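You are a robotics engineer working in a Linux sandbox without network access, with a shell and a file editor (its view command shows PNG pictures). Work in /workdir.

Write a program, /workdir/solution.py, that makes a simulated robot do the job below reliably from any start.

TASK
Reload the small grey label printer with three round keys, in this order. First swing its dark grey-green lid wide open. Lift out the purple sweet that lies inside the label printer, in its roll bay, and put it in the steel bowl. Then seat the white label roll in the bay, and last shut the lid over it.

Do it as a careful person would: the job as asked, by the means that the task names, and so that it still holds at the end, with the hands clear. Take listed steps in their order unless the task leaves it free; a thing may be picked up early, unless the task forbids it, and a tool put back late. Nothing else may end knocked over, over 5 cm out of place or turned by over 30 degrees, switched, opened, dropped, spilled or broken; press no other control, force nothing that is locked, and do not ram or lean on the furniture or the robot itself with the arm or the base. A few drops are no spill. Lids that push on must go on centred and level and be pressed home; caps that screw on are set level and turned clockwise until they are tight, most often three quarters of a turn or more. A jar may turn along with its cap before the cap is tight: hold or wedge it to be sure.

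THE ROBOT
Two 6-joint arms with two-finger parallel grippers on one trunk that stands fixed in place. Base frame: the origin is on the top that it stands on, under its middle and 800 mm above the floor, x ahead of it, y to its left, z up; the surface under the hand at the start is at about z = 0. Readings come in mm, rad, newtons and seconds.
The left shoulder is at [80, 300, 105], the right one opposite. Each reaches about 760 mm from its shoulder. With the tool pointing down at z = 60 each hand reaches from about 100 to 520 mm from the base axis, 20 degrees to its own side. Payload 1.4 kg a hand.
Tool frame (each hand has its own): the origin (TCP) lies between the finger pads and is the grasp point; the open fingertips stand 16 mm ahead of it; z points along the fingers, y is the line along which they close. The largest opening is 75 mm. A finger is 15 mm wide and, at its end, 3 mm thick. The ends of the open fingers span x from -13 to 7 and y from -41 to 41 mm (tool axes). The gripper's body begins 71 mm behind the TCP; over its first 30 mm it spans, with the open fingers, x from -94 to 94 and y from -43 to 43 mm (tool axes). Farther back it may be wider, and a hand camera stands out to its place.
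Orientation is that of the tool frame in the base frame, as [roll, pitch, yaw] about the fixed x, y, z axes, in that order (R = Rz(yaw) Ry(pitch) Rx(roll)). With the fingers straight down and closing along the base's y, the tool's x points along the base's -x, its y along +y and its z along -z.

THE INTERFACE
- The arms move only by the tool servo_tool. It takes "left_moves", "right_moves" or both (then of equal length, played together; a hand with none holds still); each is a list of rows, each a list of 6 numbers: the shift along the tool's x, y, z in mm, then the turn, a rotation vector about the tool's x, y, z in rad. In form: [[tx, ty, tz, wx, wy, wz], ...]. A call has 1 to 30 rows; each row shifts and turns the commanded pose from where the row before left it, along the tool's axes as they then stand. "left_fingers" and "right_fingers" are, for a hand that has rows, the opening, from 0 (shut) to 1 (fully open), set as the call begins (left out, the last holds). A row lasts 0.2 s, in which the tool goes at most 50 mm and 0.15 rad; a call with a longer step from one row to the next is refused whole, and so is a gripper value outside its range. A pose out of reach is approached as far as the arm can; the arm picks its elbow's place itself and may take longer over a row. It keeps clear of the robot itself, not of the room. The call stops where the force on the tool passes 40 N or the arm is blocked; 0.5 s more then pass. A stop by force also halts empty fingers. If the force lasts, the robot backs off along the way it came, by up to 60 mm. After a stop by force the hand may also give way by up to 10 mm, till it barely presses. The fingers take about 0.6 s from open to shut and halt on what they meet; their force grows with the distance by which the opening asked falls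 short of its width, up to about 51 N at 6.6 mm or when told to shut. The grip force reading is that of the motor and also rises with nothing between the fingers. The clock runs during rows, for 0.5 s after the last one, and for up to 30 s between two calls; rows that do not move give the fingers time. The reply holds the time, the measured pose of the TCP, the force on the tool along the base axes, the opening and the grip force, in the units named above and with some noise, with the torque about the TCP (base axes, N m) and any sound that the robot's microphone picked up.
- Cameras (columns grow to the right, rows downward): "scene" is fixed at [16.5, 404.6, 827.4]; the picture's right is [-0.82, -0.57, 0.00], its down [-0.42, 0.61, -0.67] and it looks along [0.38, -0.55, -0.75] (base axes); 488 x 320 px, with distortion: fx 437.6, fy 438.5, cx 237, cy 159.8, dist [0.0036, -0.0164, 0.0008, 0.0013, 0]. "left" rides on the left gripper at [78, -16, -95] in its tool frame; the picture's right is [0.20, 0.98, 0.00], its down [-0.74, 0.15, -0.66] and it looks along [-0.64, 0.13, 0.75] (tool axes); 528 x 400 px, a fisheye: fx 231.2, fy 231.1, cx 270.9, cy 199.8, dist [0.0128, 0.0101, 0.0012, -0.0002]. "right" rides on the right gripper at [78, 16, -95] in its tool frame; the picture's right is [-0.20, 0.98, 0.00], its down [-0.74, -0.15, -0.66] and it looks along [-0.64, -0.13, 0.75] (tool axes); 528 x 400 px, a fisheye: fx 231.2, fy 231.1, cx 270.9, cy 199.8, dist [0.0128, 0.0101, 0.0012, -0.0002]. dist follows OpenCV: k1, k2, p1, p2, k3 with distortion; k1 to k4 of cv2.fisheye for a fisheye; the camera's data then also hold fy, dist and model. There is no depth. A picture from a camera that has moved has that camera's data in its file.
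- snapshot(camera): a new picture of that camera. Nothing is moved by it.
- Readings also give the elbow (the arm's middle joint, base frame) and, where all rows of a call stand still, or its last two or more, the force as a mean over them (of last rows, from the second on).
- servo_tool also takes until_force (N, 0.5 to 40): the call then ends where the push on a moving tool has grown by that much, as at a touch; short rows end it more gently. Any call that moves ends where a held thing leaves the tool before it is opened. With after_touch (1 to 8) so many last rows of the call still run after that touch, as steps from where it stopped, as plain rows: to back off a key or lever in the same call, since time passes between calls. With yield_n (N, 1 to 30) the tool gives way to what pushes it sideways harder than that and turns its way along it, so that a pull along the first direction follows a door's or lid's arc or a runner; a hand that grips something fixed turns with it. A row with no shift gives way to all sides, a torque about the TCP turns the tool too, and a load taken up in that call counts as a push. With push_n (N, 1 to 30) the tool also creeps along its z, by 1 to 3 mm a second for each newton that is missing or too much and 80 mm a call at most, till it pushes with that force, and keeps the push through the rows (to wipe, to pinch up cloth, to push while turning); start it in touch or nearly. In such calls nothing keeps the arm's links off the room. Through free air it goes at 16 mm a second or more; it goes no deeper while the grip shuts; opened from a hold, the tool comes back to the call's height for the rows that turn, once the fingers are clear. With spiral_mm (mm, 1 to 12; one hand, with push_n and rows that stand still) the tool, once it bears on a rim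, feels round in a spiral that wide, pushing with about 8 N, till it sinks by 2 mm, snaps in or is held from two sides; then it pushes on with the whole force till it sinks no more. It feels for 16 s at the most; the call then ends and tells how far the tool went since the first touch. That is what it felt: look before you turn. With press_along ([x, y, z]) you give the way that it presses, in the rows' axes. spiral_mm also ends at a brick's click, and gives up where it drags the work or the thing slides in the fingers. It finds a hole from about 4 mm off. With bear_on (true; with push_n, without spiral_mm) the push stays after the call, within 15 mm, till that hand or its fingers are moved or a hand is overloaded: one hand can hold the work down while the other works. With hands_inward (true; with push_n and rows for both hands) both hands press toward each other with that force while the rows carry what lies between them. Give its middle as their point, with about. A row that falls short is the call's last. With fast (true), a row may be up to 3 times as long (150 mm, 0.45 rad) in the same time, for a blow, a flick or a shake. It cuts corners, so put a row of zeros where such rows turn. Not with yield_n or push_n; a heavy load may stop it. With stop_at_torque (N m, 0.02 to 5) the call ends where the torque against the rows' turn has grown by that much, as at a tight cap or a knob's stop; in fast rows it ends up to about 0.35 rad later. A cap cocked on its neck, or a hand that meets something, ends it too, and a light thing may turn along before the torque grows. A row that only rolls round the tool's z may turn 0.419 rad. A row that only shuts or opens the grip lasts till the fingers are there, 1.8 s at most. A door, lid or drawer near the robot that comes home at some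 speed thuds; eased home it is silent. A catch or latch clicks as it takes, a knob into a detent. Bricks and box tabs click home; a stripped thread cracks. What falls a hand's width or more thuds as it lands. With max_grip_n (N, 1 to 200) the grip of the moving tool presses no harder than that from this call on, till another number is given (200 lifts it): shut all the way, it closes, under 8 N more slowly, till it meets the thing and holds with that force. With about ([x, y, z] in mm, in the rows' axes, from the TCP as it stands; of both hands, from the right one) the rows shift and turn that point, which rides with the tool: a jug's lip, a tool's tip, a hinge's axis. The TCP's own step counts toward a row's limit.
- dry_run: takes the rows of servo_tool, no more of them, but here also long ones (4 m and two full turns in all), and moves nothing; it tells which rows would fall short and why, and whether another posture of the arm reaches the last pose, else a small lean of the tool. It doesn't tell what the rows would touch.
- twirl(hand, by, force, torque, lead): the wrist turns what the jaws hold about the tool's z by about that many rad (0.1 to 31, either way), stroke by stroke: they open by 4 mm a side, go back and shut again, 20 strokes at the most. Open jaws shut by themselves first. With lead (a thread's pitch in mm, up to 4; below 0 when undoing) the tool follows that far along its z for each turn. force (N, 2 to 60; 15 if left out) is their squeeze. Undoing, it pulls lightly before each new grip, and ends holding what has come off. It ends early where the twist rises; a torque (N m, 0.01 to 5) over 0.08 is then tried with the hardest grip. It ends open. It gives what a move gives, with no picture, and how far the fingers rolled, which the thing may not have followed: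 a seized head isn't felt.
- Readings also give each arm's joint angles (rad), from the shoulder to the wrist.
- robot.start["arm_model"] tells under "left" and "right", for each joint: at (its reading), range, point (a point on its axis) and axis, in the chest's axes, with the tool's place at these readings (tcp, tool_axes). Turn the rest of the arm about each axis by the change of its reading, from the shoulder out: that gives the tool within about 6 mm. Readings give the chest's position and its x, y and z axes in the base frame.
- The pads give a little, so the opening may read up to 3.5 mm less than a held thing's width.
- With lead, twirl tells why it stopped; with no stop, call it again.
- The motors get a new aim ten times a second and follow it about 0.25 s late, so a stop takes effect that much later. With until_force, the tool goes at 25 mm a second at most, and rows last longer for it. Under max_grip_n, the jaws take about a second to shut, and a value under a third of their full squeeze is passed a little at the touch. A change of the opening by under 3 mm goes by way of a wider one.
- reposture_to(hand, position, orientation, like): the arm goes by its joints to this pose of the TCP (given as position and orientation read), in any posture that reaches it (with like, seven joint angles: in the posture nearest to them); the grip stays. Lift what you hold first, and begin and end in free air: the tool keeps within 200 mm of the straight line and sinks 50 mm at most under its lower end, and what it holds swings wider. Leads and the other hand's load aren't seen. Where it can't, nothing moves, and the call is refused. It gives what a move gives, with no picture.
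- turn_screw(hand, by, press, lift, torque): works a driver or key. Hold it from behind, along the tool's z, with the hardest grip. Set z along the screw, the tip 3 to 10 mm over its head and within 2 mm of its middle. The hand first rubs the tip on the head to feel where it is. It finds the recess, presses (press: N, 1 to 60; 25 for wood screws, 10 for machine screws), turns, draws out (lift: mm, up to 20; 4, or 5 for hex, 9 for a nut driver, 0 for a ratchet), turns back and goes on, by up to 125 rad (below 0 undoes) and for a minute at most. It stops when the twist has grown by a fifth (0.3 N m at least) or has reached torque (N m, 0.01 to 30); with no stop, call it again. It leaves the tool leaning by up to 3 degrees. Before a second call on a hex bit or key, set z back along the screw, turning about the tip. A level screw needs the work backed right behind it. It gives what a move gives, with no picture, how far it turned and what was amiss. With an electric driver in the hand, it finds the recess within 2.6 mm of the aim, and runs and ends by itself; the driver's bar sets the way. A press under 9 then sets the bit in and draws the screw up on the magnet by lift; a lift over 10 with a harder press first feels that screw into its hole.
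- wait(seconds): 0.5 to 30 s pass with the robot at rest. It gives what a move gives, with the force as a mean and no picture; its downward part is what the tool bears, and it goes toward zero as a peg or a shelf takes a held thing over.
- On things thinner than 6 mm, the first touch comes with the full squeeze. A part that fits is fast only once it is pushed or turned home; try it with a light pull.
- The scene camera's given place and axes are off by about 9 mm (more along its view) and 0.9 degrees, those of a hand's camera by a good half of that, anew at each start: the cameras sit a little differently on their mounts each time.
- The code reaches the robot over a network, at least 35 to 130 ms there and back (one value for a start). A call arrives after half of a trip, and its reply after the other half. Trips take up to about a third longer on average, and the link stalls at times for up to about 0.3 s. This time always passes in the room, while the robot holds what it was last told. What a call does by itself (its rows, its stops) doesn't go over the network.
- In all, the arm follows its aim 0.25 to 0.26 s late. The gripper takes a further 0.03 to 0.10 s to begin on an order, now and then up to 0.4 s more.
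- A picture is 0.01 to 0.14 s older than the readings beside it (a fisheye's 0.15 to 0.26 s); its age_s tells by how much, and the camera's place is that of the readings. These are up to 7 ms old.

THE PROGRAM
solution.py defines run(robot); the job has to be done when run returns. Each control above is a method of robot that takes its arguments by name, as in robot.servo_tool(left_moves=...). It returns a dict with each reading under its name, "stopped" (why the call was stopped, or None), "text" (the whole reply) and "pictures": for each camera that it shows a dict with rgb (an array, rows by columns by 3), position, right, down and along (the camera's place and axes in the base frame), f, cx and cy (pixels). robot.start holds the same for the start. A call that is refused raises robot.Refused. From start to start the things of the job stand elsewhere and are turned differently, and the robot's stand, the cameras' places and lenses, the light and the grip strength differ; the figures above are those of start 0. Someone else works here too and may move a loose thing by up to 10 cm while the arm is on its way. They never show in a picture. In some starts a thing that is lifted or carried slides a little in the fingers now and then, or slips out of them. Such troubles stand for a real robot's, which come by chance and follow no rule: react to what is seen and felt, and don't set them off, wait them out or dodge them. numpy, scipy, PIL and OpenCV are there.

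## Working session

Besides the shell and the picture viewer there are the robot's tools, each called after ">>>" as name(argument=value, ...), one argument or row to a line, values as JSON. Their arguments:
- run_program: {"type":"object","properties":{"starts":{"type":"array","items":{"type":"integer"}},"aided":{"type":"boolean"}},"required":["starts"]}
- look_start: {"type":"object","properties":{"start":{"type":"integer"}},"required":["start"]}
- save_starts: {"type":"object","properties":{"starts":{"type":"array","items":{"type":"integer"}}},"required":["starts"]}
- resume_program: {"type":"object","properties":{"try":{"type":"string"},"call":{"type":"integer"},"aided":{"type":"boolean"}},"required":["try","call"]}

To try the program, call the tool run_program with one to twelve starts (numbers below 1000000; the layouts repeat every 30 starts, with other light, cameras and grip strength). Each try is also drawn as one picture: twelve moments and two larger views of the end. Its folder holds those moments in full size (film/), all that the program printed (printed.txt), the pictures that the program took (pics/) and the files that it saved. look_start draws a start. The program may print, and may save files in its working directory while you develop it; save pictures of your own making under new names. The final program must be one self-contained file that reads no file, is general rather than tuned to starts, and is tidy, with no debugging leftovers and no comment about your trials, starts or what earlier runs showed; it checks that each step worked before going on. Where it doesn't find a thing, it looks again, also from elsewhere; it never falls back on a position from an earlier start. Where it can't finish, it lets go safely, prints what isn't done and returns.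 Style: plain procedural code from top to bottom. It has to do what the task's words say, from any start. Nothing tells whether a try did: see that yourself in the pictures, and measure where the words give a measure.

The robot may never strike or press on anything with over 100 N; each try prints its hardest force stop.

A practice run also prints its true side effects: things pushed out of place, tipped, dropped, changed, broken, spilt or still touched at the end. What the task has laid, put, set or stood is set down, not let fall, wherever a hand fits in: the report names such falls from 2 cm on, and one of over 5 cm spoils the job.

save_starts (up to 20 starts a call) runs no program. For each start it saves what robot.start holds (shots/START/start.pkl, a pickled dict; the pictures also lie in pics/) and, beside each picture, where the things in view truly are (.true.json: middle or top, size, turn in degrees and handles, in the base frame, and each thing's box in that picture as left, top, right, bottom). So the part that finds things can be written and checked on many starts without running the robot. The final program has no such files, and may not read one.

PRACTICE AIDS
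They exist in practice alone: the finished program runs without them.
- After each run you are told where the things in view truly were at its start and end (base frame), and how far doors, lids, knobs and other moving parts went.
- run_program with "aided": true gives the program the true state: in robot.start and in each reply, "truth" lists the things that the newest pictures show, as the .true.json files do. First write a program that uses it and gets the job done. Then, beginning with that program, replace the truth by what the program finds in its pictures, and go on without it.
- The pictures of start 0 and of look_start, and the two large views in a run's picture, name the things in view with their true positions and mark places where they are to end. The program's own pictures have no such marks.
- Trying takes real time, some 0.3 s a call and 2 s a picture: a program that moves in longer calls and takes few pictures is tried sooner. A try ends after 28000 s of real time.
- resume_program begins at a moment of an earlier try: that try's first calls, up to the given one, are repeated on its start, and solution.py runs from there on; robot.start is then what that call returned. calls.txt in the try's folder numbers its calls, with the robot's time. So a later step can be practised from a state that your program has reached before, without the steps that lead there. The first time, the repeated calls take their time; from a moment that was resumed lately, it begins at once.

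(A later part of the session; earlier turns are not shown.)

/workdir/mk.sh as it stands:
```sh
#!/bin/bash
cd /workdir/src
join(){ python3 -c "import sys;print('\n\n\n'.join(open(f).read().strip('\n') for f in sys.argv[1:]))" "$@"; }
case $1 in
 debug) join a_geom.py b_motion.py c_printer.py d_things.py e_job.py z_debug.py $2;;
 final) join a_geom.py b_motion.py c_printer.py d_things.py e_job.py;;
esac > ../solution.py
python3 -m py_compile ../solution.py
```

View /workdir/m.png

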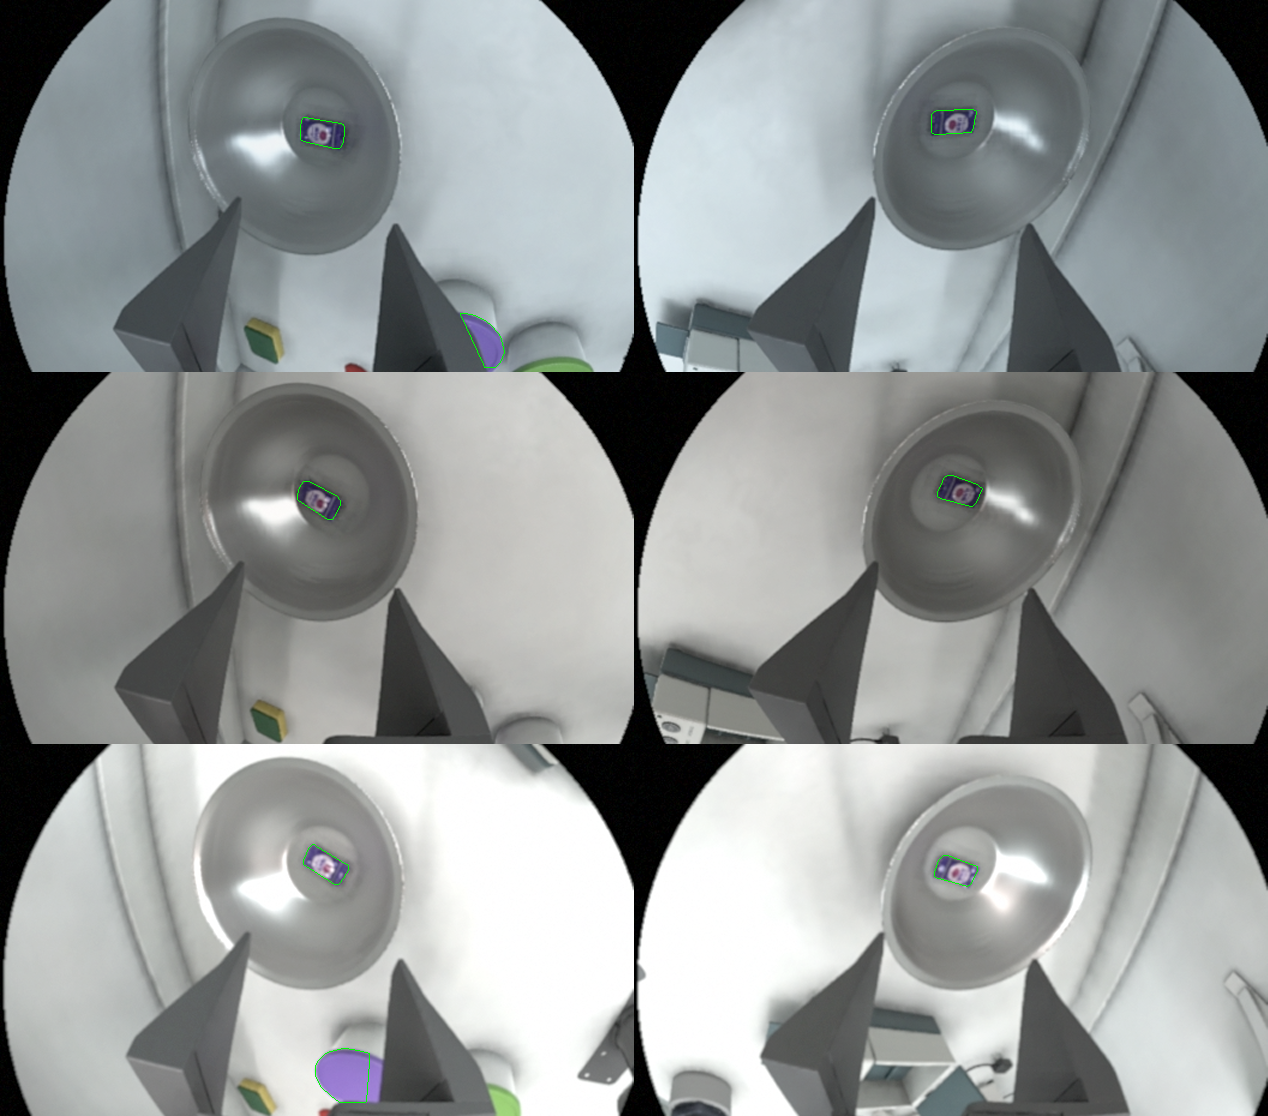

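```bash
cd /workdir && ./mk.sh final && python3 lint.py; cp solution.py final_v3.py; rm -rf src_bak7; cp -r src src_bak7; wc -l solution.py
```

```text
1577 lines
1576 solution.py
```

>>> run_program(
  starts=[3030,3031,3032,3033,3034,3035,3036,3037,3038,3039],
)

```text
start 3030: the program ran to its end; ended at 244 s after 130 calls; force stops 0; side effects: none; picture: runs/040_start3030/film.png
truly, at the start (base frame, mm): lid of the label printer middle [306.0, -22.0, 92.0], turned to -0.0 degrees (shut 0.0, open 105.0); steel mixing bowl middle [540.0, 159.0, 40.0], turned 66.0 degrees; label roll middle [245.0, -178.0, 21.0], turned 84.0 degrees; purple tub lid middle [370.0, 430.0, 64.0], turned -90.0 degrees; label printer cord middle [363.0, -221.0, 9.0]; label printer plug middle [518.0, -248.0, 21.0], turned -129.0 degrees; tub with the purple lid middle [370.0, 430.0, 33.0], turned -90.0 degrees; green tub lid middle [230.0, 430.0, 64.0], turned -90.0 degrees; tub with the green lid middle [230.0, 430.0, 33.0], turned -90.0 degrees; shop scale middle [370.0, -530.0, 210.0], turned -90.0 degrees; power key of the label printer middle [258.0, 68.0, 89.0], slid to -0.0 (shut 0.0, open 2.0); green sweets key of the label printer middle [234.0, 39.0, 89.0], slid to -0.0 (shut 0.0, open 2.0); sweet scoop middle [300.0, 565.0, 21.0], turned 2.0 degrees; label printer middle [267.0, 11.0, 44.0], turned -130.0 degrees; purple sweets key of the label printer middle [210.0, 9.0, 89.0], slid to -0.0 (shut 0.0, open 2.0); tongs middle [326.0, 690.0, 15.0], turned 0.0 degrees
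truly, at the end (base frame, mm): lid of the label printer middle [306.0, -22.0, 92.0], turned to -0.0 degrees (shut 0.0, open 105.0); purple sweet middle [502.0, 206.0, 10.0], turned -101.0 degrees; steel mixing bowl middle [506.0, 204.0, 40.0], turned 65.0 degrees; roll bay of the label printer top [305.0, -21.0, 39.0], turned -130.0 degrees; label printer cord middle [362.0, -222.0, 9.0]; tub with the purple lid middle [370.0, 430.0, 33.0], turned -90.0 degrees; power key of the label printer middle [259.0, 67.0, 89.0], slid to -0.0 (shut 0.0, open 2.0); label printer plug middle [518.0, -248.0, 21.0], turned -129.0 degrees; shop scale middle [370.0, -530.0, 210.0], turned -90.0 degrees; green sweets key of the label printer middle [234.0, 38.0, 89.0], slid to -0.0 (shut 0.0, open 2.0); purple sweets key of the label printer middle [210.0, 9.0, 89.0], slid to -0.0 (shut 0.0, open 2.0); label printer middle [268.0, 10.0, 44.0], turned -130.0 degrees; shop scale tare button middle [226.0, -590.0, 64.0], slid to -0.0 (shut 0.0, open 2.0); glass storage jar middle [606.0, 140.0, 512.0], turned -90.0 degrees
truly, parts that move: lid of the label printer turns from 0 (shut) to 105 (open) degrees: -0 at the start, -0 to 104 on the way, -0 at the end; power key of the label printer slides from 0 (shut) to 2 (open) mm: -0 at the start, -0 to -0 on the way, -0 at the end; green sweets key of the label printer slides from 0 (shut) to 2 (open) mm: -0 at the start, -0 to -0 on the way, -0 at the end; purple sweets key of the label printer slides from 0 (shut) to 2 (open) mm: -0 at the start, -0 to -0 on the way, -0 at the end; shop scale tare button slides from 0 (shut) to 2 (open) mm: -0 at the start, -0 to -0 on the way, -0 at the end
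Done: the sweet is in the bowl, the roll is seated and the lid is shut.

start 3031: the program ran to its end; ended at 281 s after 138 calls; force stops 0; side effects: none; picture: runs/040_start3031/film.png
truly, at the start (base frame, mm): lid of the label printer middle [306.0, -72.0, 92.0], turned to -0.0 degrees (shut 0.0, open 105.0); steel mixing bowl middle [528.0, 188.0, 40.0], turned 72.0 degrees; label roll middle [294.0, -320.0, 21.0], turned -55.0 degrees; roll bay of the label printer top [305.0, -71.0, 39.0], turned -130.0 degrees; purple tub lid middle [370.0, 380.0, 64.0], turned -90.0 degrees; label printer cord middle [371.0, -275.0, 9.0]; tub with the purple lid middle [370.0, 380.0, 33.0], turned -90.0 degrees; label printer plug middle [518.0, -298.0, 21.0], turned -130.0 degrees; green tub lid middle [230.0, 380.0, 64.0], turned -90.0 degrees; tub with the green lid middle [230.0, 380.0, 33.0], turned -90.0 degrees; sweet scoop middle [300.0, 515.0, 21.0], turned 2.0 degrees; shop scale middle [370.0, -580.0, 210.0], turned -90.0 degrees; label printer middle [267.0, -39.0, 44.0], turned -130.0 degrees; power key of the label printer middle [258.0, 18.0, 89.0], slid to -0.0 (shut 0.0, open 2.0); purple sweets key of the label printer middle [210.0, -41.0, 89.0], slid to -0.0 (shut 0.0, open 2.0); green sweets key of the label printer middle [234.0, -11.0, 89.0], slid to -0.0 (shut 0.0, open 2.0)
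truly, at the end (base frame, mm): lid of the label printer middle [306.0, -72.0, 92.0], turned to -0.0 degrees (shut 0.0, open 105.0); purple sweet middle [521.0, 187.0, 10.0], turned -96.0 degrees; steel mixing bowl middle [528.0, 188.0, 40.0], turned 72.0 degrees; roll bay of the label printer top [305.0, -71.0, 39.0], turned -130.0 degrees; purple tub lid middle [370.0, 380.0, 64.0], turned -90.0 degrees; green tub lid middle [230.0, 380.0, 64.0], turned -90.0 degrees; label printer cord middle [371.0, -275.0, 9.0]; tub with the purple lid middle [370.0, 380.0, 33.0], turned -90.0 degrees; tub with the green lid middle [230.0, 380.0, 33.0], turned -90.0 degrees; label printer plug middle [518.0, -298.0, 21.0], turned -130.0 degrees; purple sweets key of the label printer middle [210.0, -41.0, 89.0], slid to -0.0 (shut 0.0, open 2.0); label printer middle [267.0, -39.0, 44.0], turned -130.0 degrees; power key of the label printer middle [259.0, 18.0, 89.0], slid to -0.0 (shut 0.0, open 2.0); sweet scoop middle [300.0, 515.0, 21.0], turned 2.0 degrees; green sweets key of the label printer middle [234.0, -11.0, 89.0], slid to -0.0 (shut 0.0, open 2.0); shop scale middle [370.0, -580.0, 210.0], turned -90.0 degrees
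truly, parts that move: lid of the label printer turns from 0 (shut) to 105 (open) degrees: -0 at the start, -0 to 103.5 on the way, -0 at the end; power key of the label printer slides from 0 (shut) to 2 (open) mm: -0 at the start, -0 to -0 on the way, -0 at the end; purple sweets key of the label printer slides from 0 (shut) to 2 (open) mm: -0 at the start, -0 to -0 on the way, -0 at the end; green sweets key of the label printer slides from 0 (shut) to 2 (open) mm: -0 at the start, -0 to -0 on the way, -0 at the end; shop scale tare button slides from 0 (shut) to 2 (open) mm: -0 at the start, -0 to -0 on the way, -0 at the end
Done: the sweet is in the bowl, the roll is seated and the lid is shut.

start 3032: the program ran to its end; ended at 240 s after 127 calls; force stops 0; side effects: none; picture: runs/040_start3032/film.png
truly, at the start (base frame, mm): lid of the label printer middle [306.0, 28.0, 92.0], turned to -0.0 degrees (shut 0.0, open 105.0); steel mixing bowl middle [437.0, 298.0, 40.0], turned 97.0 degrees; label roll middle [260.0, -171.0, 22.0], turned 134.0 degrees; label printer cord middle [368.0, -174.0, 9.0]; label printer plug middle [518.0, -198.0, 21.0], turned -129.0 degrees; shop scale middle [370.0, -480.0, 210.0], turned -90.0 degrees; purple tub lid middle [370.0, 480.0, 64.0], turned -90.0 degrees; tub with the purple lid middle [370.0, 480.0, 33.0], turned -90.0 degrees; power key of the label printer middle [258.0, 118.0, 89.0], slid to -0.0 (shut 0.0, open 2.0); green tub lid middle [230.0, 480.0, 64.0], turned -90.0 degrees; green sweets key of the label printer middle [234.0, 89.0, 89.0], slid to -0.0 (shut 0.0, open 2.0); tub with the green lid middle [230.0, 480.0, 33.0], turned -90.0 degrees; label printer middle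 [267.0, 61.0, 44.0], turned -130.0 degrees; purple sweets key of the label printer middle [210.0, 59.0, 89.0], slid to -0.0 (shut 0.0, open 2.0); sweet scoop middle [300.0, 615.0, 21.0], turned 2.0 degrees; shop scale cord middle [647.0, -605.0, 30.0]
truly, at the end (base frame, mm): lid of the label printer middle [307.0, 28.0, 92.0], turned to -0.0 degrees (shut 0.0, open 105.0); purple sweet middle [426.0, 299.0, 10.0], turned -91.0 degrees; steel mixing bowl middle [437.0, 298.0, 40.0], turned 97.0 degrees; roll bay of the label printer top [305.0, 29.0, 39.0], turned -130.0 degrees; power key of the label printer middle [259.0, 118.0, 89.0], slid to -0.0 (shut 0.0, open 2.0); label printer cord middle [367.0, -174.0, 9.0]; shop scale middle [370.0, -480.0, 210.0], turned -90.0 degrees; purple tub lid middle [370.0, 480.0, 64.0], turned -90.0 degrees; green sweets key of the label printer middle [235.0, 89.0, 89.0], slid to -0.0 (shut 0.0, open 2.0); green tub lid middle [230.0, 480.0, 64.0], turned -90.0 degrees; tub with the purple lid middle [370.0, 480.0, 33.0], turned -90.0 degrees; label printer plug middle [518.0, -198.0, 21.0], turned -129.0 degrees; purple sweets key of the label printer middle [210.0, 60.0, 89.0], slid to -0.0 (shut 0.0, open 2.0); tub with the green lid middle [230.0, 480.0, 33.0], turned -90.0 degrees; label printer middle [268.0, 61.0, 44.0], turned -130.0 degrees; shop scale tare button middle [226.0, -540.0, 64.0], slid to -0.0 (shut 0.0, open 2.0)
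truly, parts that move: lid of the label printer turns from 0 (shut) to 105 (open) degrees: -0 at the start, -0 to 103.1 on the way, -0 at the end; power key of the label printer slides from 0 (shut) to 2 (open) mm: -0 at the start, -0 to -0 on the way, -0 at the end; green sweets key of the label printer slides from 0 (shut) to 2 (open) mm: -0 at the start, -0 to -0 on the way, -0 at the end; purple sweets key of the label printer slides from 0 (shut) to 2 (open) mm: -0 at the start, -0 to -0 on the way, -0 at the end; shop scale tare button slides from 0 (shut) to 2 (open) mm: -0 at the start, -0 to -0 on the way, -0 at the end
Done: the sweet is in the bowl, the roll is seated and the lid is shut.

start 3033: the program ran to its end; ended at 237 s after 125 calls; force stops 0; side effects: none; picture: runs/040_start3033/film.png
truly, at the start (base frame, mm): lid of the label printer middle [306.0, -22.0, 92.0], turned to -0.0 degrees (shut 0.0, open 105.0); steel mixing bowl middle [549.0, 216.0, 40.0], turned -179.0 degrees; label roll middle [215.0, -158.0, 21.0], turned -32.0 degrees; purple tub lid middle [370.0, 430.0, 64.0], turned -90.0 degrees; label printer cord middle [363.0, -221.0, 9.0]; tub with the purple lid middle [370.0, 430.0, 33.0], turned -90.0 degrees; label printer plug middle [518.0, -248.0, 21.0], turned -129.0 degrees; green tub lid middle [230.0, 430.0, 64.0], turned -90.0 degrees; tub with the green lid middle [230.0, 430.0, 33.0], turned -90.0 degrees; shop scale middle [370.0, -530.0, 210.0], turned -90.0 degrees; power key of the label printer middle [258.0, 68.0, 89.0], slid to -0.0 (shut 0.0, open 2.0); sweet scoop middle [300.0, 565.0, 21.0], turned 2.0 degrees; green sweets key of the label printer middle [234.0, 39.0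, 89.0], slid to -0.0 (shut 0.0, open 2.0); label printer middle [267.0, 11.0, 44.0], turned -130.0 degrees; purple sweets key of the label printer middle [210.0, 9.0, 89.0], slid to -0.0 (shut 0.0, open 2.0); tongs middle [326.0, 690.0, 15.0], turned 0.0 degrees
truly, at the end (base frame, mm): lid of the label printer middle [306.0, -21.0, 92.0], turned to -0.0 degrees (shut 0.0, open 105.0); purple sweet middle [539.0, 219.0, 10.0], turned -100.0 degrees; steel mixing bowl middle [549.0, 216.0, 40.0], turned -179.0 degrees; roll bay of the label printer top [305.0, -20.0, 39.0], turned -131.0 degrees; purple tub lid middle [370.0, 430.0, 64.0], turned -90.0 degrees; label printer cord middle [362.0, -221.0, 9.0]; green tub lid middle [230.0, 430.0, 64.0], turned -90.0 degrees; tub with the purple lid middle [370.0, 430.0, 33.0], turned -90.0 degrees; tub with the green lid middle [230.0, 430.0, 33.0], turned -90.0 degrees; power key of the label printer middle [260.0, 69.0, 89.0], slid to -0.0 (shut 0.0, open 2.0); label printer plug middle [518.0, -248.0, 21.0], turned -129.0 degrees; shop scale middle [370.0, -530.0, 210.0], turned -90.0 degrees; green sweets key of the label printer middle [235.0, 41.0, 89.0], slid to -0.0 (shut 0.0, open 2.0); purple sweets key of the label printer middle [210.0, 12.0, 89.0], slid to -0.0 (shut 0.0, open 2.0); label printer middle [268.0, 12.0, 44.0], turned -131.0 degrees; sweet scoop middle [300.0, 565.0, 21.0], turned 2.0 degrees
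truly, parts that move: lid of the label printer turns from 0 (shut) to 105 (open) degrees: -0 at the start, -0 to 102.8 on the way, -0 at the end; power key of the label printer slides from 0 (shut) to 2 (open) mm: -0 at the start, -0 to -0 on the way, -0 at the end; green sweets key of the label printer slides from 0 (shut) to 2 (open) mm: -0 at the start, -0 to -0 on the way, -0 at the end; purple sweets key of the label printer slides from 0 (shut) to 2 (open) mm: -0 at the start, -0 to -0 on the way, -0 at the end; shop scale tare button slides from 0 (shut) to 2 (open) mm: -0 at the start, -0 to -0 on the way, -0 at the end
Done: the sweet is in the bowl, the roll is seated and the lid is shut.

start 3034: the program ran to its end; ended at 269 s after 139 calls; force stops 0; side effects: none; picture: runs/040_start3034/film.png
truly, at the start (base frame, mm): lid of the label printer middle [306.0, -22.0, 92.0], turned to -0.0 degrees (shut 0.0, open 105.0); steel mixing bowl middle [558.0, 122.0, 40.0], turned -58.0 degrees; label roll middle [82.0, -97.0, 21.0], turned 11.0 degrees; label printer cord middle [363.0, -221.0, 9.0]; purple tub lid middle [370.0, 430.0, 64.0], turned -90.0 degrees; label printer plug middle [518.0, -248.0, 21.0], turned -129.0 degrees; tub with the purple lid middle [370.0, 430.0, 33.0], turned -90.0 degrees; green tub lid middle [230.0, 430.0, 64.0], turned -90.0 degrees; shop scale middle [370.0, -530.0, 210.0], turned -90.0 degrees; tub with the green lid middle [230.0, 430.0, 33.0], turned -90.0 degrees; power key of the label printer middle [258.0, 68.0, 89.0], slid to -0.0 (shut 0.0, open 2.0); green sweets key of the label printer middle [234.0, 39.0, 89.0], slid to -0.0 (shut 0.0, open 2.0); sweet scoop middle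 [300.0, 565.0, 21.0], turned 2.0 degrees; label printer middle [267.0, 11.0, 44.0], turned -130.0 degrees; purple sweets key of the label printer middle [210.0, 9.0, 89.0], slid to -0.0 (shut 0.0, open 2.0); tub with the white lid middle [606.0, 320.0, 463.0], turned -90.0 degrees
truly, at the end (base frame, mm): lid of the label printer middle [306.0, -22.0, 92.0], turned to -0.0 degrees (shut 0.0, open 105.0); purple sweet middle [552.0, 125.0, 10.0], turned -116.0 degrees; steel mixing bowl middle [558.0, 122.0, 40.0], turned -58.0 degrees; roll bay of the label printer top [305.0, -20.0, 39.0], turned -130.0 degrees; purple tub lid middle [370.0, 430.0, 64.0], turned -90.0 degrees; label printer cord middle [363.0, -221.0, 9.0]; green tub lid middle [230.0, 430.0, 64.0], turned -90.0 degrees; tub with the purple lid middle [370.0, 430.0, 33.0], turned -90.0 degrees; tub with the green lid middle [230.0, 430.0, 33.0], turned -90.0 degrees; power key of the label printer middle [259.0, 68.0, 89.0], slid to -0.0 (shut 0.0, open 2.0); label printer plug middle [518.0, -248.0, 21.0], turned -129.0 degrees; shop scale middle [370.0, -530.0, 210.0], turned -90.0 degrees; green sweets key of the label printer middle [234.0, 39.0, 89.0], slid to -0.0 (shut 0.0, open 2.0); purple sweets key of the label printer middle [210.0, 10.0, 89.0], slid to -0.0 (shut 0.0, open 2.0); label printer middle [268.0, 11.0, 44.0], turned -130.0 degrees; sweet scoop middle [300.0, 565.0, 21.0], turned 2.0 degrees
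truly, parts that move: lid of the label printer turns from 0 (shut) to 105 (open) degrees: -0 at the start, -0 to 103.2 on the way, -0 at the end; power key of the label printer slides from 0 (shut) to 2 (open) mm: -0 at the start, -0 to -0 on the way, -0 at the end; green sweets key of the label printer slides from 0 (shut) to 2 (open) mm: -0 at the start, -0 to -0 on the way, -0 at the end; purple sweets key of the label printer slides from 0 (shut) to 2 (open) mm: -0 at the start, -0 to -0 on the way, -0 at the end; shop scale tare button slides from 0 (shut) to 2 (open) mm: -0 at the start, -0 to -0 on the way, -0 at the end
Done: the sweet is in the bowl, the roll is seated and the lid is shut.

start 3035: the program ran to its end; ended at 237 s after 123 calls; force stops 0; side effects: none; picture: runs/040_start3035/film.png
truly, at the start (base frame, mm): lid of the label printer middle [306.0, 28.0, 92.0], turned to -0.0 degrees (shut 0.0, open 105.0); steel mixing bowl middle [545.0, 246.0, 40.0], turned 93.0 degrees; label roll middle [168.0, -174.0, 21.0], turned -92.0 degrees; label printer cord middle [363.0, -171.0, 9.0]; label printer plug middle [518.0, -198.0, 21.0], turned -129.0 degrees; shop scale middle [370.0, -480.0, 210.0], turned -90.0 degrees; purple tub lid middle [370.0, 480.0, 64.0], turned -90.0 degrees; tub with the purple lid middle [370.0, 480.0, 33.0], turned -90.0 degrees; power key of the label printer middle [258.0, 118.0, 89.0], slid to -0.0 (shut 0.0, open 2.0); green tub lid middle [230.0, 480.0, 64.0], turned -90.0 degrees; green sweets key of the label printer middle [234.0, 89.0, 89.0], slid to -0.0 (shut 0.0, open 2.0); tub with the green lid middle [230.0, 480.0, 33.0], turned -90.0 degrees; label printer middle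 [267.0, 61.0, 44.0], turned -130.0 degrees; purple sweets key of the label printer middle [210.0, 59.0, 89.0], slid to -0.0 (shut 0.0, open 2.0); sweet scoop middle [300.0, 615.0, 21.0], turned 2.0 degrees; shop scale cord middle [647.0, -605.0, 30.0]
truly, at the end (base frame, mm): lid of the label printer middle [306.0, 28.0, 92.0], turned to -0.0 degrees (shut 0.0, open 105.0); purple sweet middle [545.0, 248.0, 10.0], turned -95.0 degrees; steel mixing bowl middle [545.0, 246.0, 40.0], turned 93.0 degrees; roll bay of the label printer top [305.0, 29.0, 39.0], turned -130.0 degrees; power key of the label printer middle [259.0, 118.0, 89.0], slid to -0.0 (shut 0.0, open 2.0); label printer cord middle [363.0, -171.0, 9.0]; shop scale middle [370.0, -480.0, 210.0], turned -90.0 degrees; purple tub lid middle [370.0, 480.0, 64.0], turned -90.0 degrees; green sweets key of the label printer middle [234.0, 88.0, 89.0], slid to -0.0 (shut 0.0, open 2.0); green tub lid middle [230.0, 480.0, 64.0], turned -90.0 degrees; tub with the purple lid middle [370.0, 480.0, 33.0], turned -90.0 degrees; label printer plug middle [518.0, -198.0, 21.0], turned -129.0 degrees; purple sweets key of the label printer middle [210.0, 59.0, 89.0], slid to -0.0 (shut 0.0, open 2.0); tub with the green lid middle [230.0, 480.0, 33.0], turned -90.0 degrees; label printer middle [268.0, 61.0, 44.0], turned -130.0 degrees; shop scale tare button middle [226.0, -540.0, 64.0], slid to -0.0 (shut 0.0, open 2.0)
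truly, parts that move: lid of the label printer turns from 0 (shut) to 105 (open) degrees: -0 at the start, -0 to 102.7 on the way, -0 at the end; power key of the label printer slides from 0 (shut) to 2 (open) mm: -0 at the start, -0 to -0 on the way, -0 at the end; green sweets key of the label printer slides from 0 (shut) to 2 (open) mm: -0 at the start, -0 to -0 on the way, -0 at the end; purple sweets key of the label printer slides from 0 (shut) to 2 (open) mm: -0 at the start, -0 to -0 on the way, -0 at the end; shop scale tare button slides from 0 (shut) to 2 (open) mm: -0 at the start, -0 to -0 on the way, -0 at the end
Done: the sweet is in the bowl, the roll is seated and the lid is shut.

start 3036: the program ran to its end; ended at 237 s after 127 calls; force stops 0; side effects: none; picture: runs/040_start3036/film.png
truly, at the start (base frame, mm): lid of the label printer middle [306.0, 28.0, 92.0], turned to -0.0 degrees (shut 0.0, open 105.0); steel mixing bowl middle [583.0, 284.0, 40.0], turned -69.0 degrees; label roll middle [227.0, -110.0, 21.0], turned 142.0 degrees; label printer cord middle [363.0, -171.0, 9.0]; label printer plug middle [518.0, -198.0, 21.0], turned -129.0 degrees; shop scale middle [370.0, -480.0, 210.0], turned -90.0 degrees; purple tub lid middle [370.0, 480.0, 64.0], turned -90.0 degrees; tub with the purple lid middle [370.0, 480.0, 33.0], turned -90.0 degrees; power key of the label printer middle [258.0, 118.0, 89.0], slid to -0.0 (shut 0.0, open 2.0); green tub lid middle [230.0, 480.0, 64.0], turned -90.0 degrees; tub with the green lid middle [230.0, 480.0, 33.0], turned -90.0 degrees; green sweets key of the label printer middle [234.0, 89.0, 89.0], slid to -0.0 (shut 0.0, open 2.0); label printer middle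 [267.0, 61.0, 44.0], turned -130.0 degrees; purple sweets key of the label printer middle [210.0, 59.0, 89.0], slid to -0.0 (shut 0.0, open 2.0); sweet scoop middle [300.0, 615.0, 21.0], turned 2.0 degrees; tub with the white lid middle [606.0, 370.0, 463.0], turned -90.0 degrees
truly, at the end (base frame, mm): lid of the label printer middle [307.0, 29.0, 92.0], turned to -0.0 degrees (shut 0.0, open 105.0); purple sweet middle [588.0, 284.0, 10.0], turned -84.0 degrees; steel mixing bowl middle [583.0, 284.0, 40.0], turned -69.0 degrees; label printer cord middle [363.0, -171.0, 9.0]; shop scale middle [370.0, -480.0, 210.0], turned -90.0 degrees; purple tub lid middle [370.0, 480.0, 64.0], turned -90.0 degrees; green tub lid middle [230.0, 480.0, 64.0], turned -90.0 degrees; tub with the purple lid middle [370.0, 480.0, 33.0], turned -90.0 degrees; label printer plug middle [518.0, -198.0, 21.0], turned -129.0 degrees; tub with the green lid middle [230.0, 480.0, 33.0], turned -90.0 degrees; label printer middle [268.0, 62.0, 44.0], turned -130.0 degrees; shop scale tare button middle [226.0, -540.0, 64.0], slid to -0.0 (shut 0.0, open 2.0); sweet scoop middle [300.0, 615.0, 21.0], turned 2.0 degrees; tub with the white lid middle [606.0, 370.0, 463.0], turned -90.0 degrees; white tub lid middle [606.0, 370.0, 494.0], turned -90.0 degrees; glass storage jar middle [606.0, 190.0, 512.0], turned -90.0 degrees
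truly, parts that move: lid of the label printer turns from 0 (shut) to 105 (open) degrees: -0 at the start, -0 to 102.8 on the way, -0 at the end; power key of the label printer slides from 0 (shut) to 2 (open) mm: -0 at the start, -0 to -0 on the way, -0 at the end; green sweets key of the label printer slides from 0 (shut) to 2 (open) mm: -0 at the start, -0 to -0 on the way, -0 at the end; purple sweets key of the label printer slides from 0 (shut) to 2 (open) mm: -0 at the start, -0 to -0 on the way, -0 at the end; shop scale tare button slides from 0 (shut) to 2 (open) mm: -0 at the start, -0 to -0 on the way, -0 at the end
Done: the sweet is in the bowl, the roll is seated and the lid is shut.

start 3037: the program ran to its end; ended at 241 s after 129 calls; force stops 0; side effects: none; picture: runs/040_start3037/film.png
truly, at the start (base frame, mm): lid of the label printer middle [306.0, 28.0, 92.0], turned to -0.0 degrees (shut 0.0, open 105.0); steel mixing bowl middle [542.0, 182.0, 40.0], turned -101.0 degrees; label roll middle [215.0, -103.0, 21.0], turned -23.0 degrees; label printer cord middle [363.0, -171.0, 9.0]; label printer plug middle [518.0, -198.0, 21.0], turned -129.0 degrees; shop scale middle [370.0, -480.0, 210.0], turned -90.0 degrees; purple tub lid middle [370.0, 480.0, 64.0], turned -90.0 degrees; tub with the purple lid middle [370.0, 480.0, 33.0], turned -90.0 degrees; power key of the label printer middle [258.0, 118.0, 89.0], slid to -0.0 (shut 0.0, open 2.0); green tub lid middle [230.0, 480.0, 64.0], turned -90.0 degrees; green sweets key of the label printer middle [234.0, 89.0, 89.0], slid to -0.0 (shut 0.0, open 2.0); tub with the green lid middle [230.0, 480.0, 33.0], turned -90.0 degrees; label printer middle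 [267.0, 61.0, 44.0], turned -130.0 degrees; purple sweets key of the label printer middle [210.0, 59.0, 89.0], slid to -0.0 (shut 0.0, open 2.0); sweet scoop middle [300.0, 615.0, 21.0], turned 2.0 degrees; tub with the white lid middle [606.0, 370.0, 463.0], turned -90.0 degrees
truly, at the end (base frame, mm): lid of the label printer middle [306.0, 28.0, 92.0], turned to -0.0 degrees (shut 0.0, open 105.0); purple sweet middle [535.0, 184.0, 10.0], turned -102.0 degrees; steel mixing bowl middle [542.0, 182.0, 40.0], turned -101.0 degrees; roll bay of the label printer top [305.0, 30.0, 39.0], turned -130.0 degrees; power key of the label printer middle [259.0, 118.0, 89.0], slid to -0.0 (shut 0.0, open 2.0); label printer cord middle [363.0, -171.0, 9.0]; purple tub lid middle [370.0, 480.0, 64.0], turned -90.0 degrees; shop scale middle [370.0, -480.0, 210.0], turned -90.0 degrees; green sweets key of the label printer middle [234.0, 89.0, 89.0], slid to -0.0 (shut 0.0, open 2.0); green tub lid middle [230.0, 480.0, 64.0], turned -90.0 degrees; tub with the purple lid middle [370.0, 480.0, 33.0], turned -90.0 degrees; label printer plug middle [518.0, -198.0, 21.0], turned -129.0 degrees; tub with the green lid middle [230.0, 480.0, 33.0], turned -90.0 degrees; purple sweets key of the label printer middle [210.0, 60.0, 89.0], slid to -0.0 (shut 0.0, open 2.0); label printer middle [268.0, 61.0, 44.0], turned -130.0 degrees; shop scale tare button middle [226.0, -540.0, 64.0], slid to -0.0 (shut 0.0, open 2.0)
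truly, parts that move: lid of the label printer turns from 0 (shut) to 105 (open) degrees: -0 at the start, -0 to 102.7 on the way, -0 at the end; power key of the label printer slides from 0 (shut) to 2 (open) mm: -0 at the start, -0 to -0 on the way, -0 at the end; green sweets key of the label printer slides from 0 (shut) to 2 (open) mm: -0 at the start, -0 to -0 on the way, -0 at the end; purple sweets key of the label printer slides from 0 (shut) to 2 (open) mm: -0 at the start, -0 to -0 on the way, -0 at the end; shop scale tare button slides from 0 (shut) to 2 (open) mm: -0 at the start, -0 to -0 on the way, -0 at the end
Done: the sweet is in the bowl, the roll is seated and the lid is shut.

start 3038: the program ran to its end; ended at 262 s after 133 calls; force stops 0; side effects: none; picture: runs/040_start3038/film.png
truly, at the start (base frame, mm): lid of the label printer middle [306.0, -22.0, 92.0], turned to -0.0 degrees (shut 0.0, open 105.0); steel mixing bowl middle [524.0, 124.0, 40.0], turned 84.0 degrees; label roll middle [55.0, -110.0, 21.0], turned -21.0 degrees; label printer cord middle [363.0, -221.0, 9.0]; purple tub lid middle [370.0, 430.0, 64.0], turned -90.0 degrees; label printer plug middle [518.0, -248.0, 21.0], turned -129.0 degrees; tub with the purple lid middle [370.0, 430.0, 33.0], turned -90.0 degrees; green tub lid middle [230.0, 430.0, 64.0], turned -90.0 degrees; shop scale middle [370.0, -530.0, 210.0], turned -90.0 degrees; tub with the green lid middle [230.0, 430.0, 33.0], turned -90.0 degrees; power key of the label printer middle [258.0, 68.0, 89.0], slid to -0.0 (shut 0.0, open 2.0); green sweets key of the label printer middle [234.0, 39.0, 89.0], slid to -0.0 (shut 0.0, open 2.0); sweet scoop middle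 [300.0, 565.0, 21.0], turned 2.0 degrees; label printer middle [267.0, 11.0, 44.0], turned -130.0 degrees; purple sweets key of the label printer middle [210.0, 9.0, 89.0], slid to -0.0 (shut 0.0, open 2.0); tongs middle [326.0, 690.0, 15.0], turned 0.0 degrees
truly, at the end (base frame, mm): lid of the label printer middle [306.0, -22.0, 92.0], turned to -0.0 degrees (shut 0.0, open 105.0); purple sweet middle [523.0, 125.0, 10.0], turned -111.0 degrees; steel mixing bowl middle [524.0, 124.0, 40.0], turned 84.0 degrees; roll bay of the label printer top [305.0, -21.0, 39.0], turned -130.0 degrees; purple tub lid middle [370.0, 430.0, 64.0], turned -90.0 degrees; label printer cord middle [363.0, -221.0, 9.0]; green tub lid middle [230.0, 430.0, 64.0], turned -90.0 degrees; tub with the purple lid middle [370.0, 430.0, 33.0], turned -90.0 degrees; tub with the green lid middle [230.0, 430.0, 33.0], turned -90.0 degrees; power key of the label printer middle [259.0, 68.0, 89.0], slid to -0.0 (shut 0.0, open 2.0); label printer plug middle [518.0, -248.0, 21.0], turned -129.0 degrees; shop scale middle [370.0, -530.0, 210.0], turned -90.0 degrees; green sweets key of the label printer middle [234.0, 38.0, 89.0], slid to -0.0 (shut 0.0, open 2.0); purple sweets key of the label printer middle [210.0, 9.0, 89.0], slid to -0.0 (shut 0.0, open 2.0); label printer middle [267.0, 10.0, 44.0], turned -130.0 degrees; sweet scoop middle [300.0, 565.0, 21.0], turned 2.0 degrees
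truly, parts that move: lid of the label printer turns from 0 (shut) to 105 (open) degrees: -0 at the start, -0 to 102.8 on the way, -0 at the end; power key of the label printer slides from 0 (shut) to 2 (open) mm: -0 at the start, -0 to -0 on the way, -0 at the end; green sweets key of the label printer slides from 0 (shut) to 2 (open) mm: -0 at the start, -0 to -0 on the way, -0 at the end; purple sweets key of the label printer slides from 0 (shut) to 2 (open) mm: -0 at the start, -0 to -0 on the way, -0 at the end; shop scale tare button slides from 0 (shut) to 2 (open) mm: -0 at the start, -0 to -0 on the way, -0 at the end
Done: the sweet is in the bowl, the roll is seated and the lid is shut.

start 3039: the program ran to its end; ended at 269 s after 134 calls; force stops 0; side effects: none; picture: runs/040_start3039/film.png
truly, at the start (base frame, mm): lid of the label printer middle [306.0, -22.0, 92.0], turned to -0.0 degrees (shut 0.0, open 105.0); steel mixing bowl middle [558.0, 229.0, 40.0], turned -85.0 degrees; label roll middle [256.0, -292.0, 21.0], turned -42.0 degrees; purple tub lid middle [370.0, 430.0, 64.0], turned -90.0 degrees; label printer cord middle [363.0, -221.0, 9.0]; label printer plug middle [518.0, -248.0, 21.0], turned -129.0 degrees; tub with the purple lid middle [370.0, 430.0, 33.0], turned -90.0 degrees; green tub lid middle [230.0, 430.0, 64.0], turned -90.0 degrees; tub with the green lid middle [230.0, 430.0, 33.0], turned -90.0 degrees; shop scale middle [370.0, -530.0, 210.0], turned -90.0 degrees; power key of the label printer middle [258.0, 68.0, 89.0], slid to -0.0 (shut 0.0, open 2.0); green sweets key of the label printer middle [234.0, 39.0, 89.0], slid to -0.0 (shut 0.0, open 2.0); sweet scoop middle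 [300.0, 565.0, 21.0], turned 2.0 degrees; label printer middle [267.0, 11.0, 44.0], turned -130.0 degrees; shop scale tare button middle [226.0, -590.0, 64.0], slid to -0.0 (shut 0.0, open 2.0); purple sweets key of the label printer middle [210.0, 9.0, 89.0], slid to -0.0 (shut 0.0, open 2.0)
truly, at the end (base frame, mm): lid of the label printer middle [306.0, -22.0, 92.0], turned to -0.0 degrees (shut 0.0, open 105.0); purple sweet middle [559.0, 229.0, 10.0], turned -98.0 degrees; steel mixing bowl middle [558.0, 229.0, 40.0], turned -85.0 degrees; roll bay of the label printer top [305.0, -21.0, 39.0], turned -130.0 degrees; purple tub lid middle [370.0, 430.0, 64.0], turned -90.0 degrees; label printer cord middle [363.0, -221.0, 9.0]; green tub lid middle [230.0, 430.0, 64.0], turned -90.0 degrees; power key of the label printer middle [259.0, 68.0, 89.0], slid to -0.0 (shut 0.0, open 2.0); label printer plug middle [518.0, -248.0, 21.0], turned -129.0 degrees; shop scale middle [370.0, -530.0, 210.0], turned -90.0 degrees; green sweets key of the label printer middle [234.0, 38.0, 89.0], slid to -0.0 (shut 0.0, open 2.0); purple sweets key of the label printer middle [210.0, 9.0, 89.0], slid to -0.0 (shut 0.0, open 2.0); label printer middle [267.0, 10.0, 44.0], turned -130.0 degrees; sweet scoop middle [300.0, 565.0, 21.0], turned 2.0 degrees; tub with the white lid middle [606.0, 320.0, 463.0], turned -90.0 degrees; ink pad middle [606.0, 475.0, 438.0], turned -90.0 degrees
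truly, parts that move: lid of the label printer turns from 0 (shut) to 105 (open) degrees: -0 at the start, -0 to 105 on the way, -0 at the end; power key of the label printer slides from 0 (shut) to 2 (open) mm: -0 at the start, -0 to -0 on the way, -0 at the end; green sweets key of the label printer slides from 0 (shut) to 2 (open) mm: -0 at the start, -0 to -0 on the way, -0 at the end; shop scale tare button slides from 0 (shut) to 2 (open) mm: -0 at the start, -0 to -0 on the way, -0 at the end; purple sweets key of the label printer slides from 0 (shut) to 2 (open) mm: -0 at the start, -0 to -0 on the way, -0 at the end
Done: the sweet is in the bowl, the roll is seated and the lid is shut.
```

```bash
cd /workdir; cat seat.py; python3 seat.py 040
```

```text
import sys,glob
from PIL import Image,ImageDraw
def main(pat):
    ds=sorted(glob.glob('runs/'+pat+'*'))
    ds=[d for d in ds if glob.glob(d+'/pics/*_right.png')]
    W,H=396,300;nc=4
    M=Image.new('RGB',(W*nc,H*((len(ds)+nc-1)//nc)))
    for i,d in enumerate(ds):
        f=sorted(glob.glob(d+'/pics/*_right.png'))[-3]
        im=Image.open(f).convert('RGB').crop((132,60,132+264,260)).resize((W,H),Image.LANCZOS)
        ImageDraw.Draw(im).text((4,4),d.split('_')[-1]+' '+f.split('/')[-1],fill=(255,0,0))
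        M.paste(im,((i%nc)*W,(i//nc)*H))
    M.save('m.png')
main(sys.argv[1])
```

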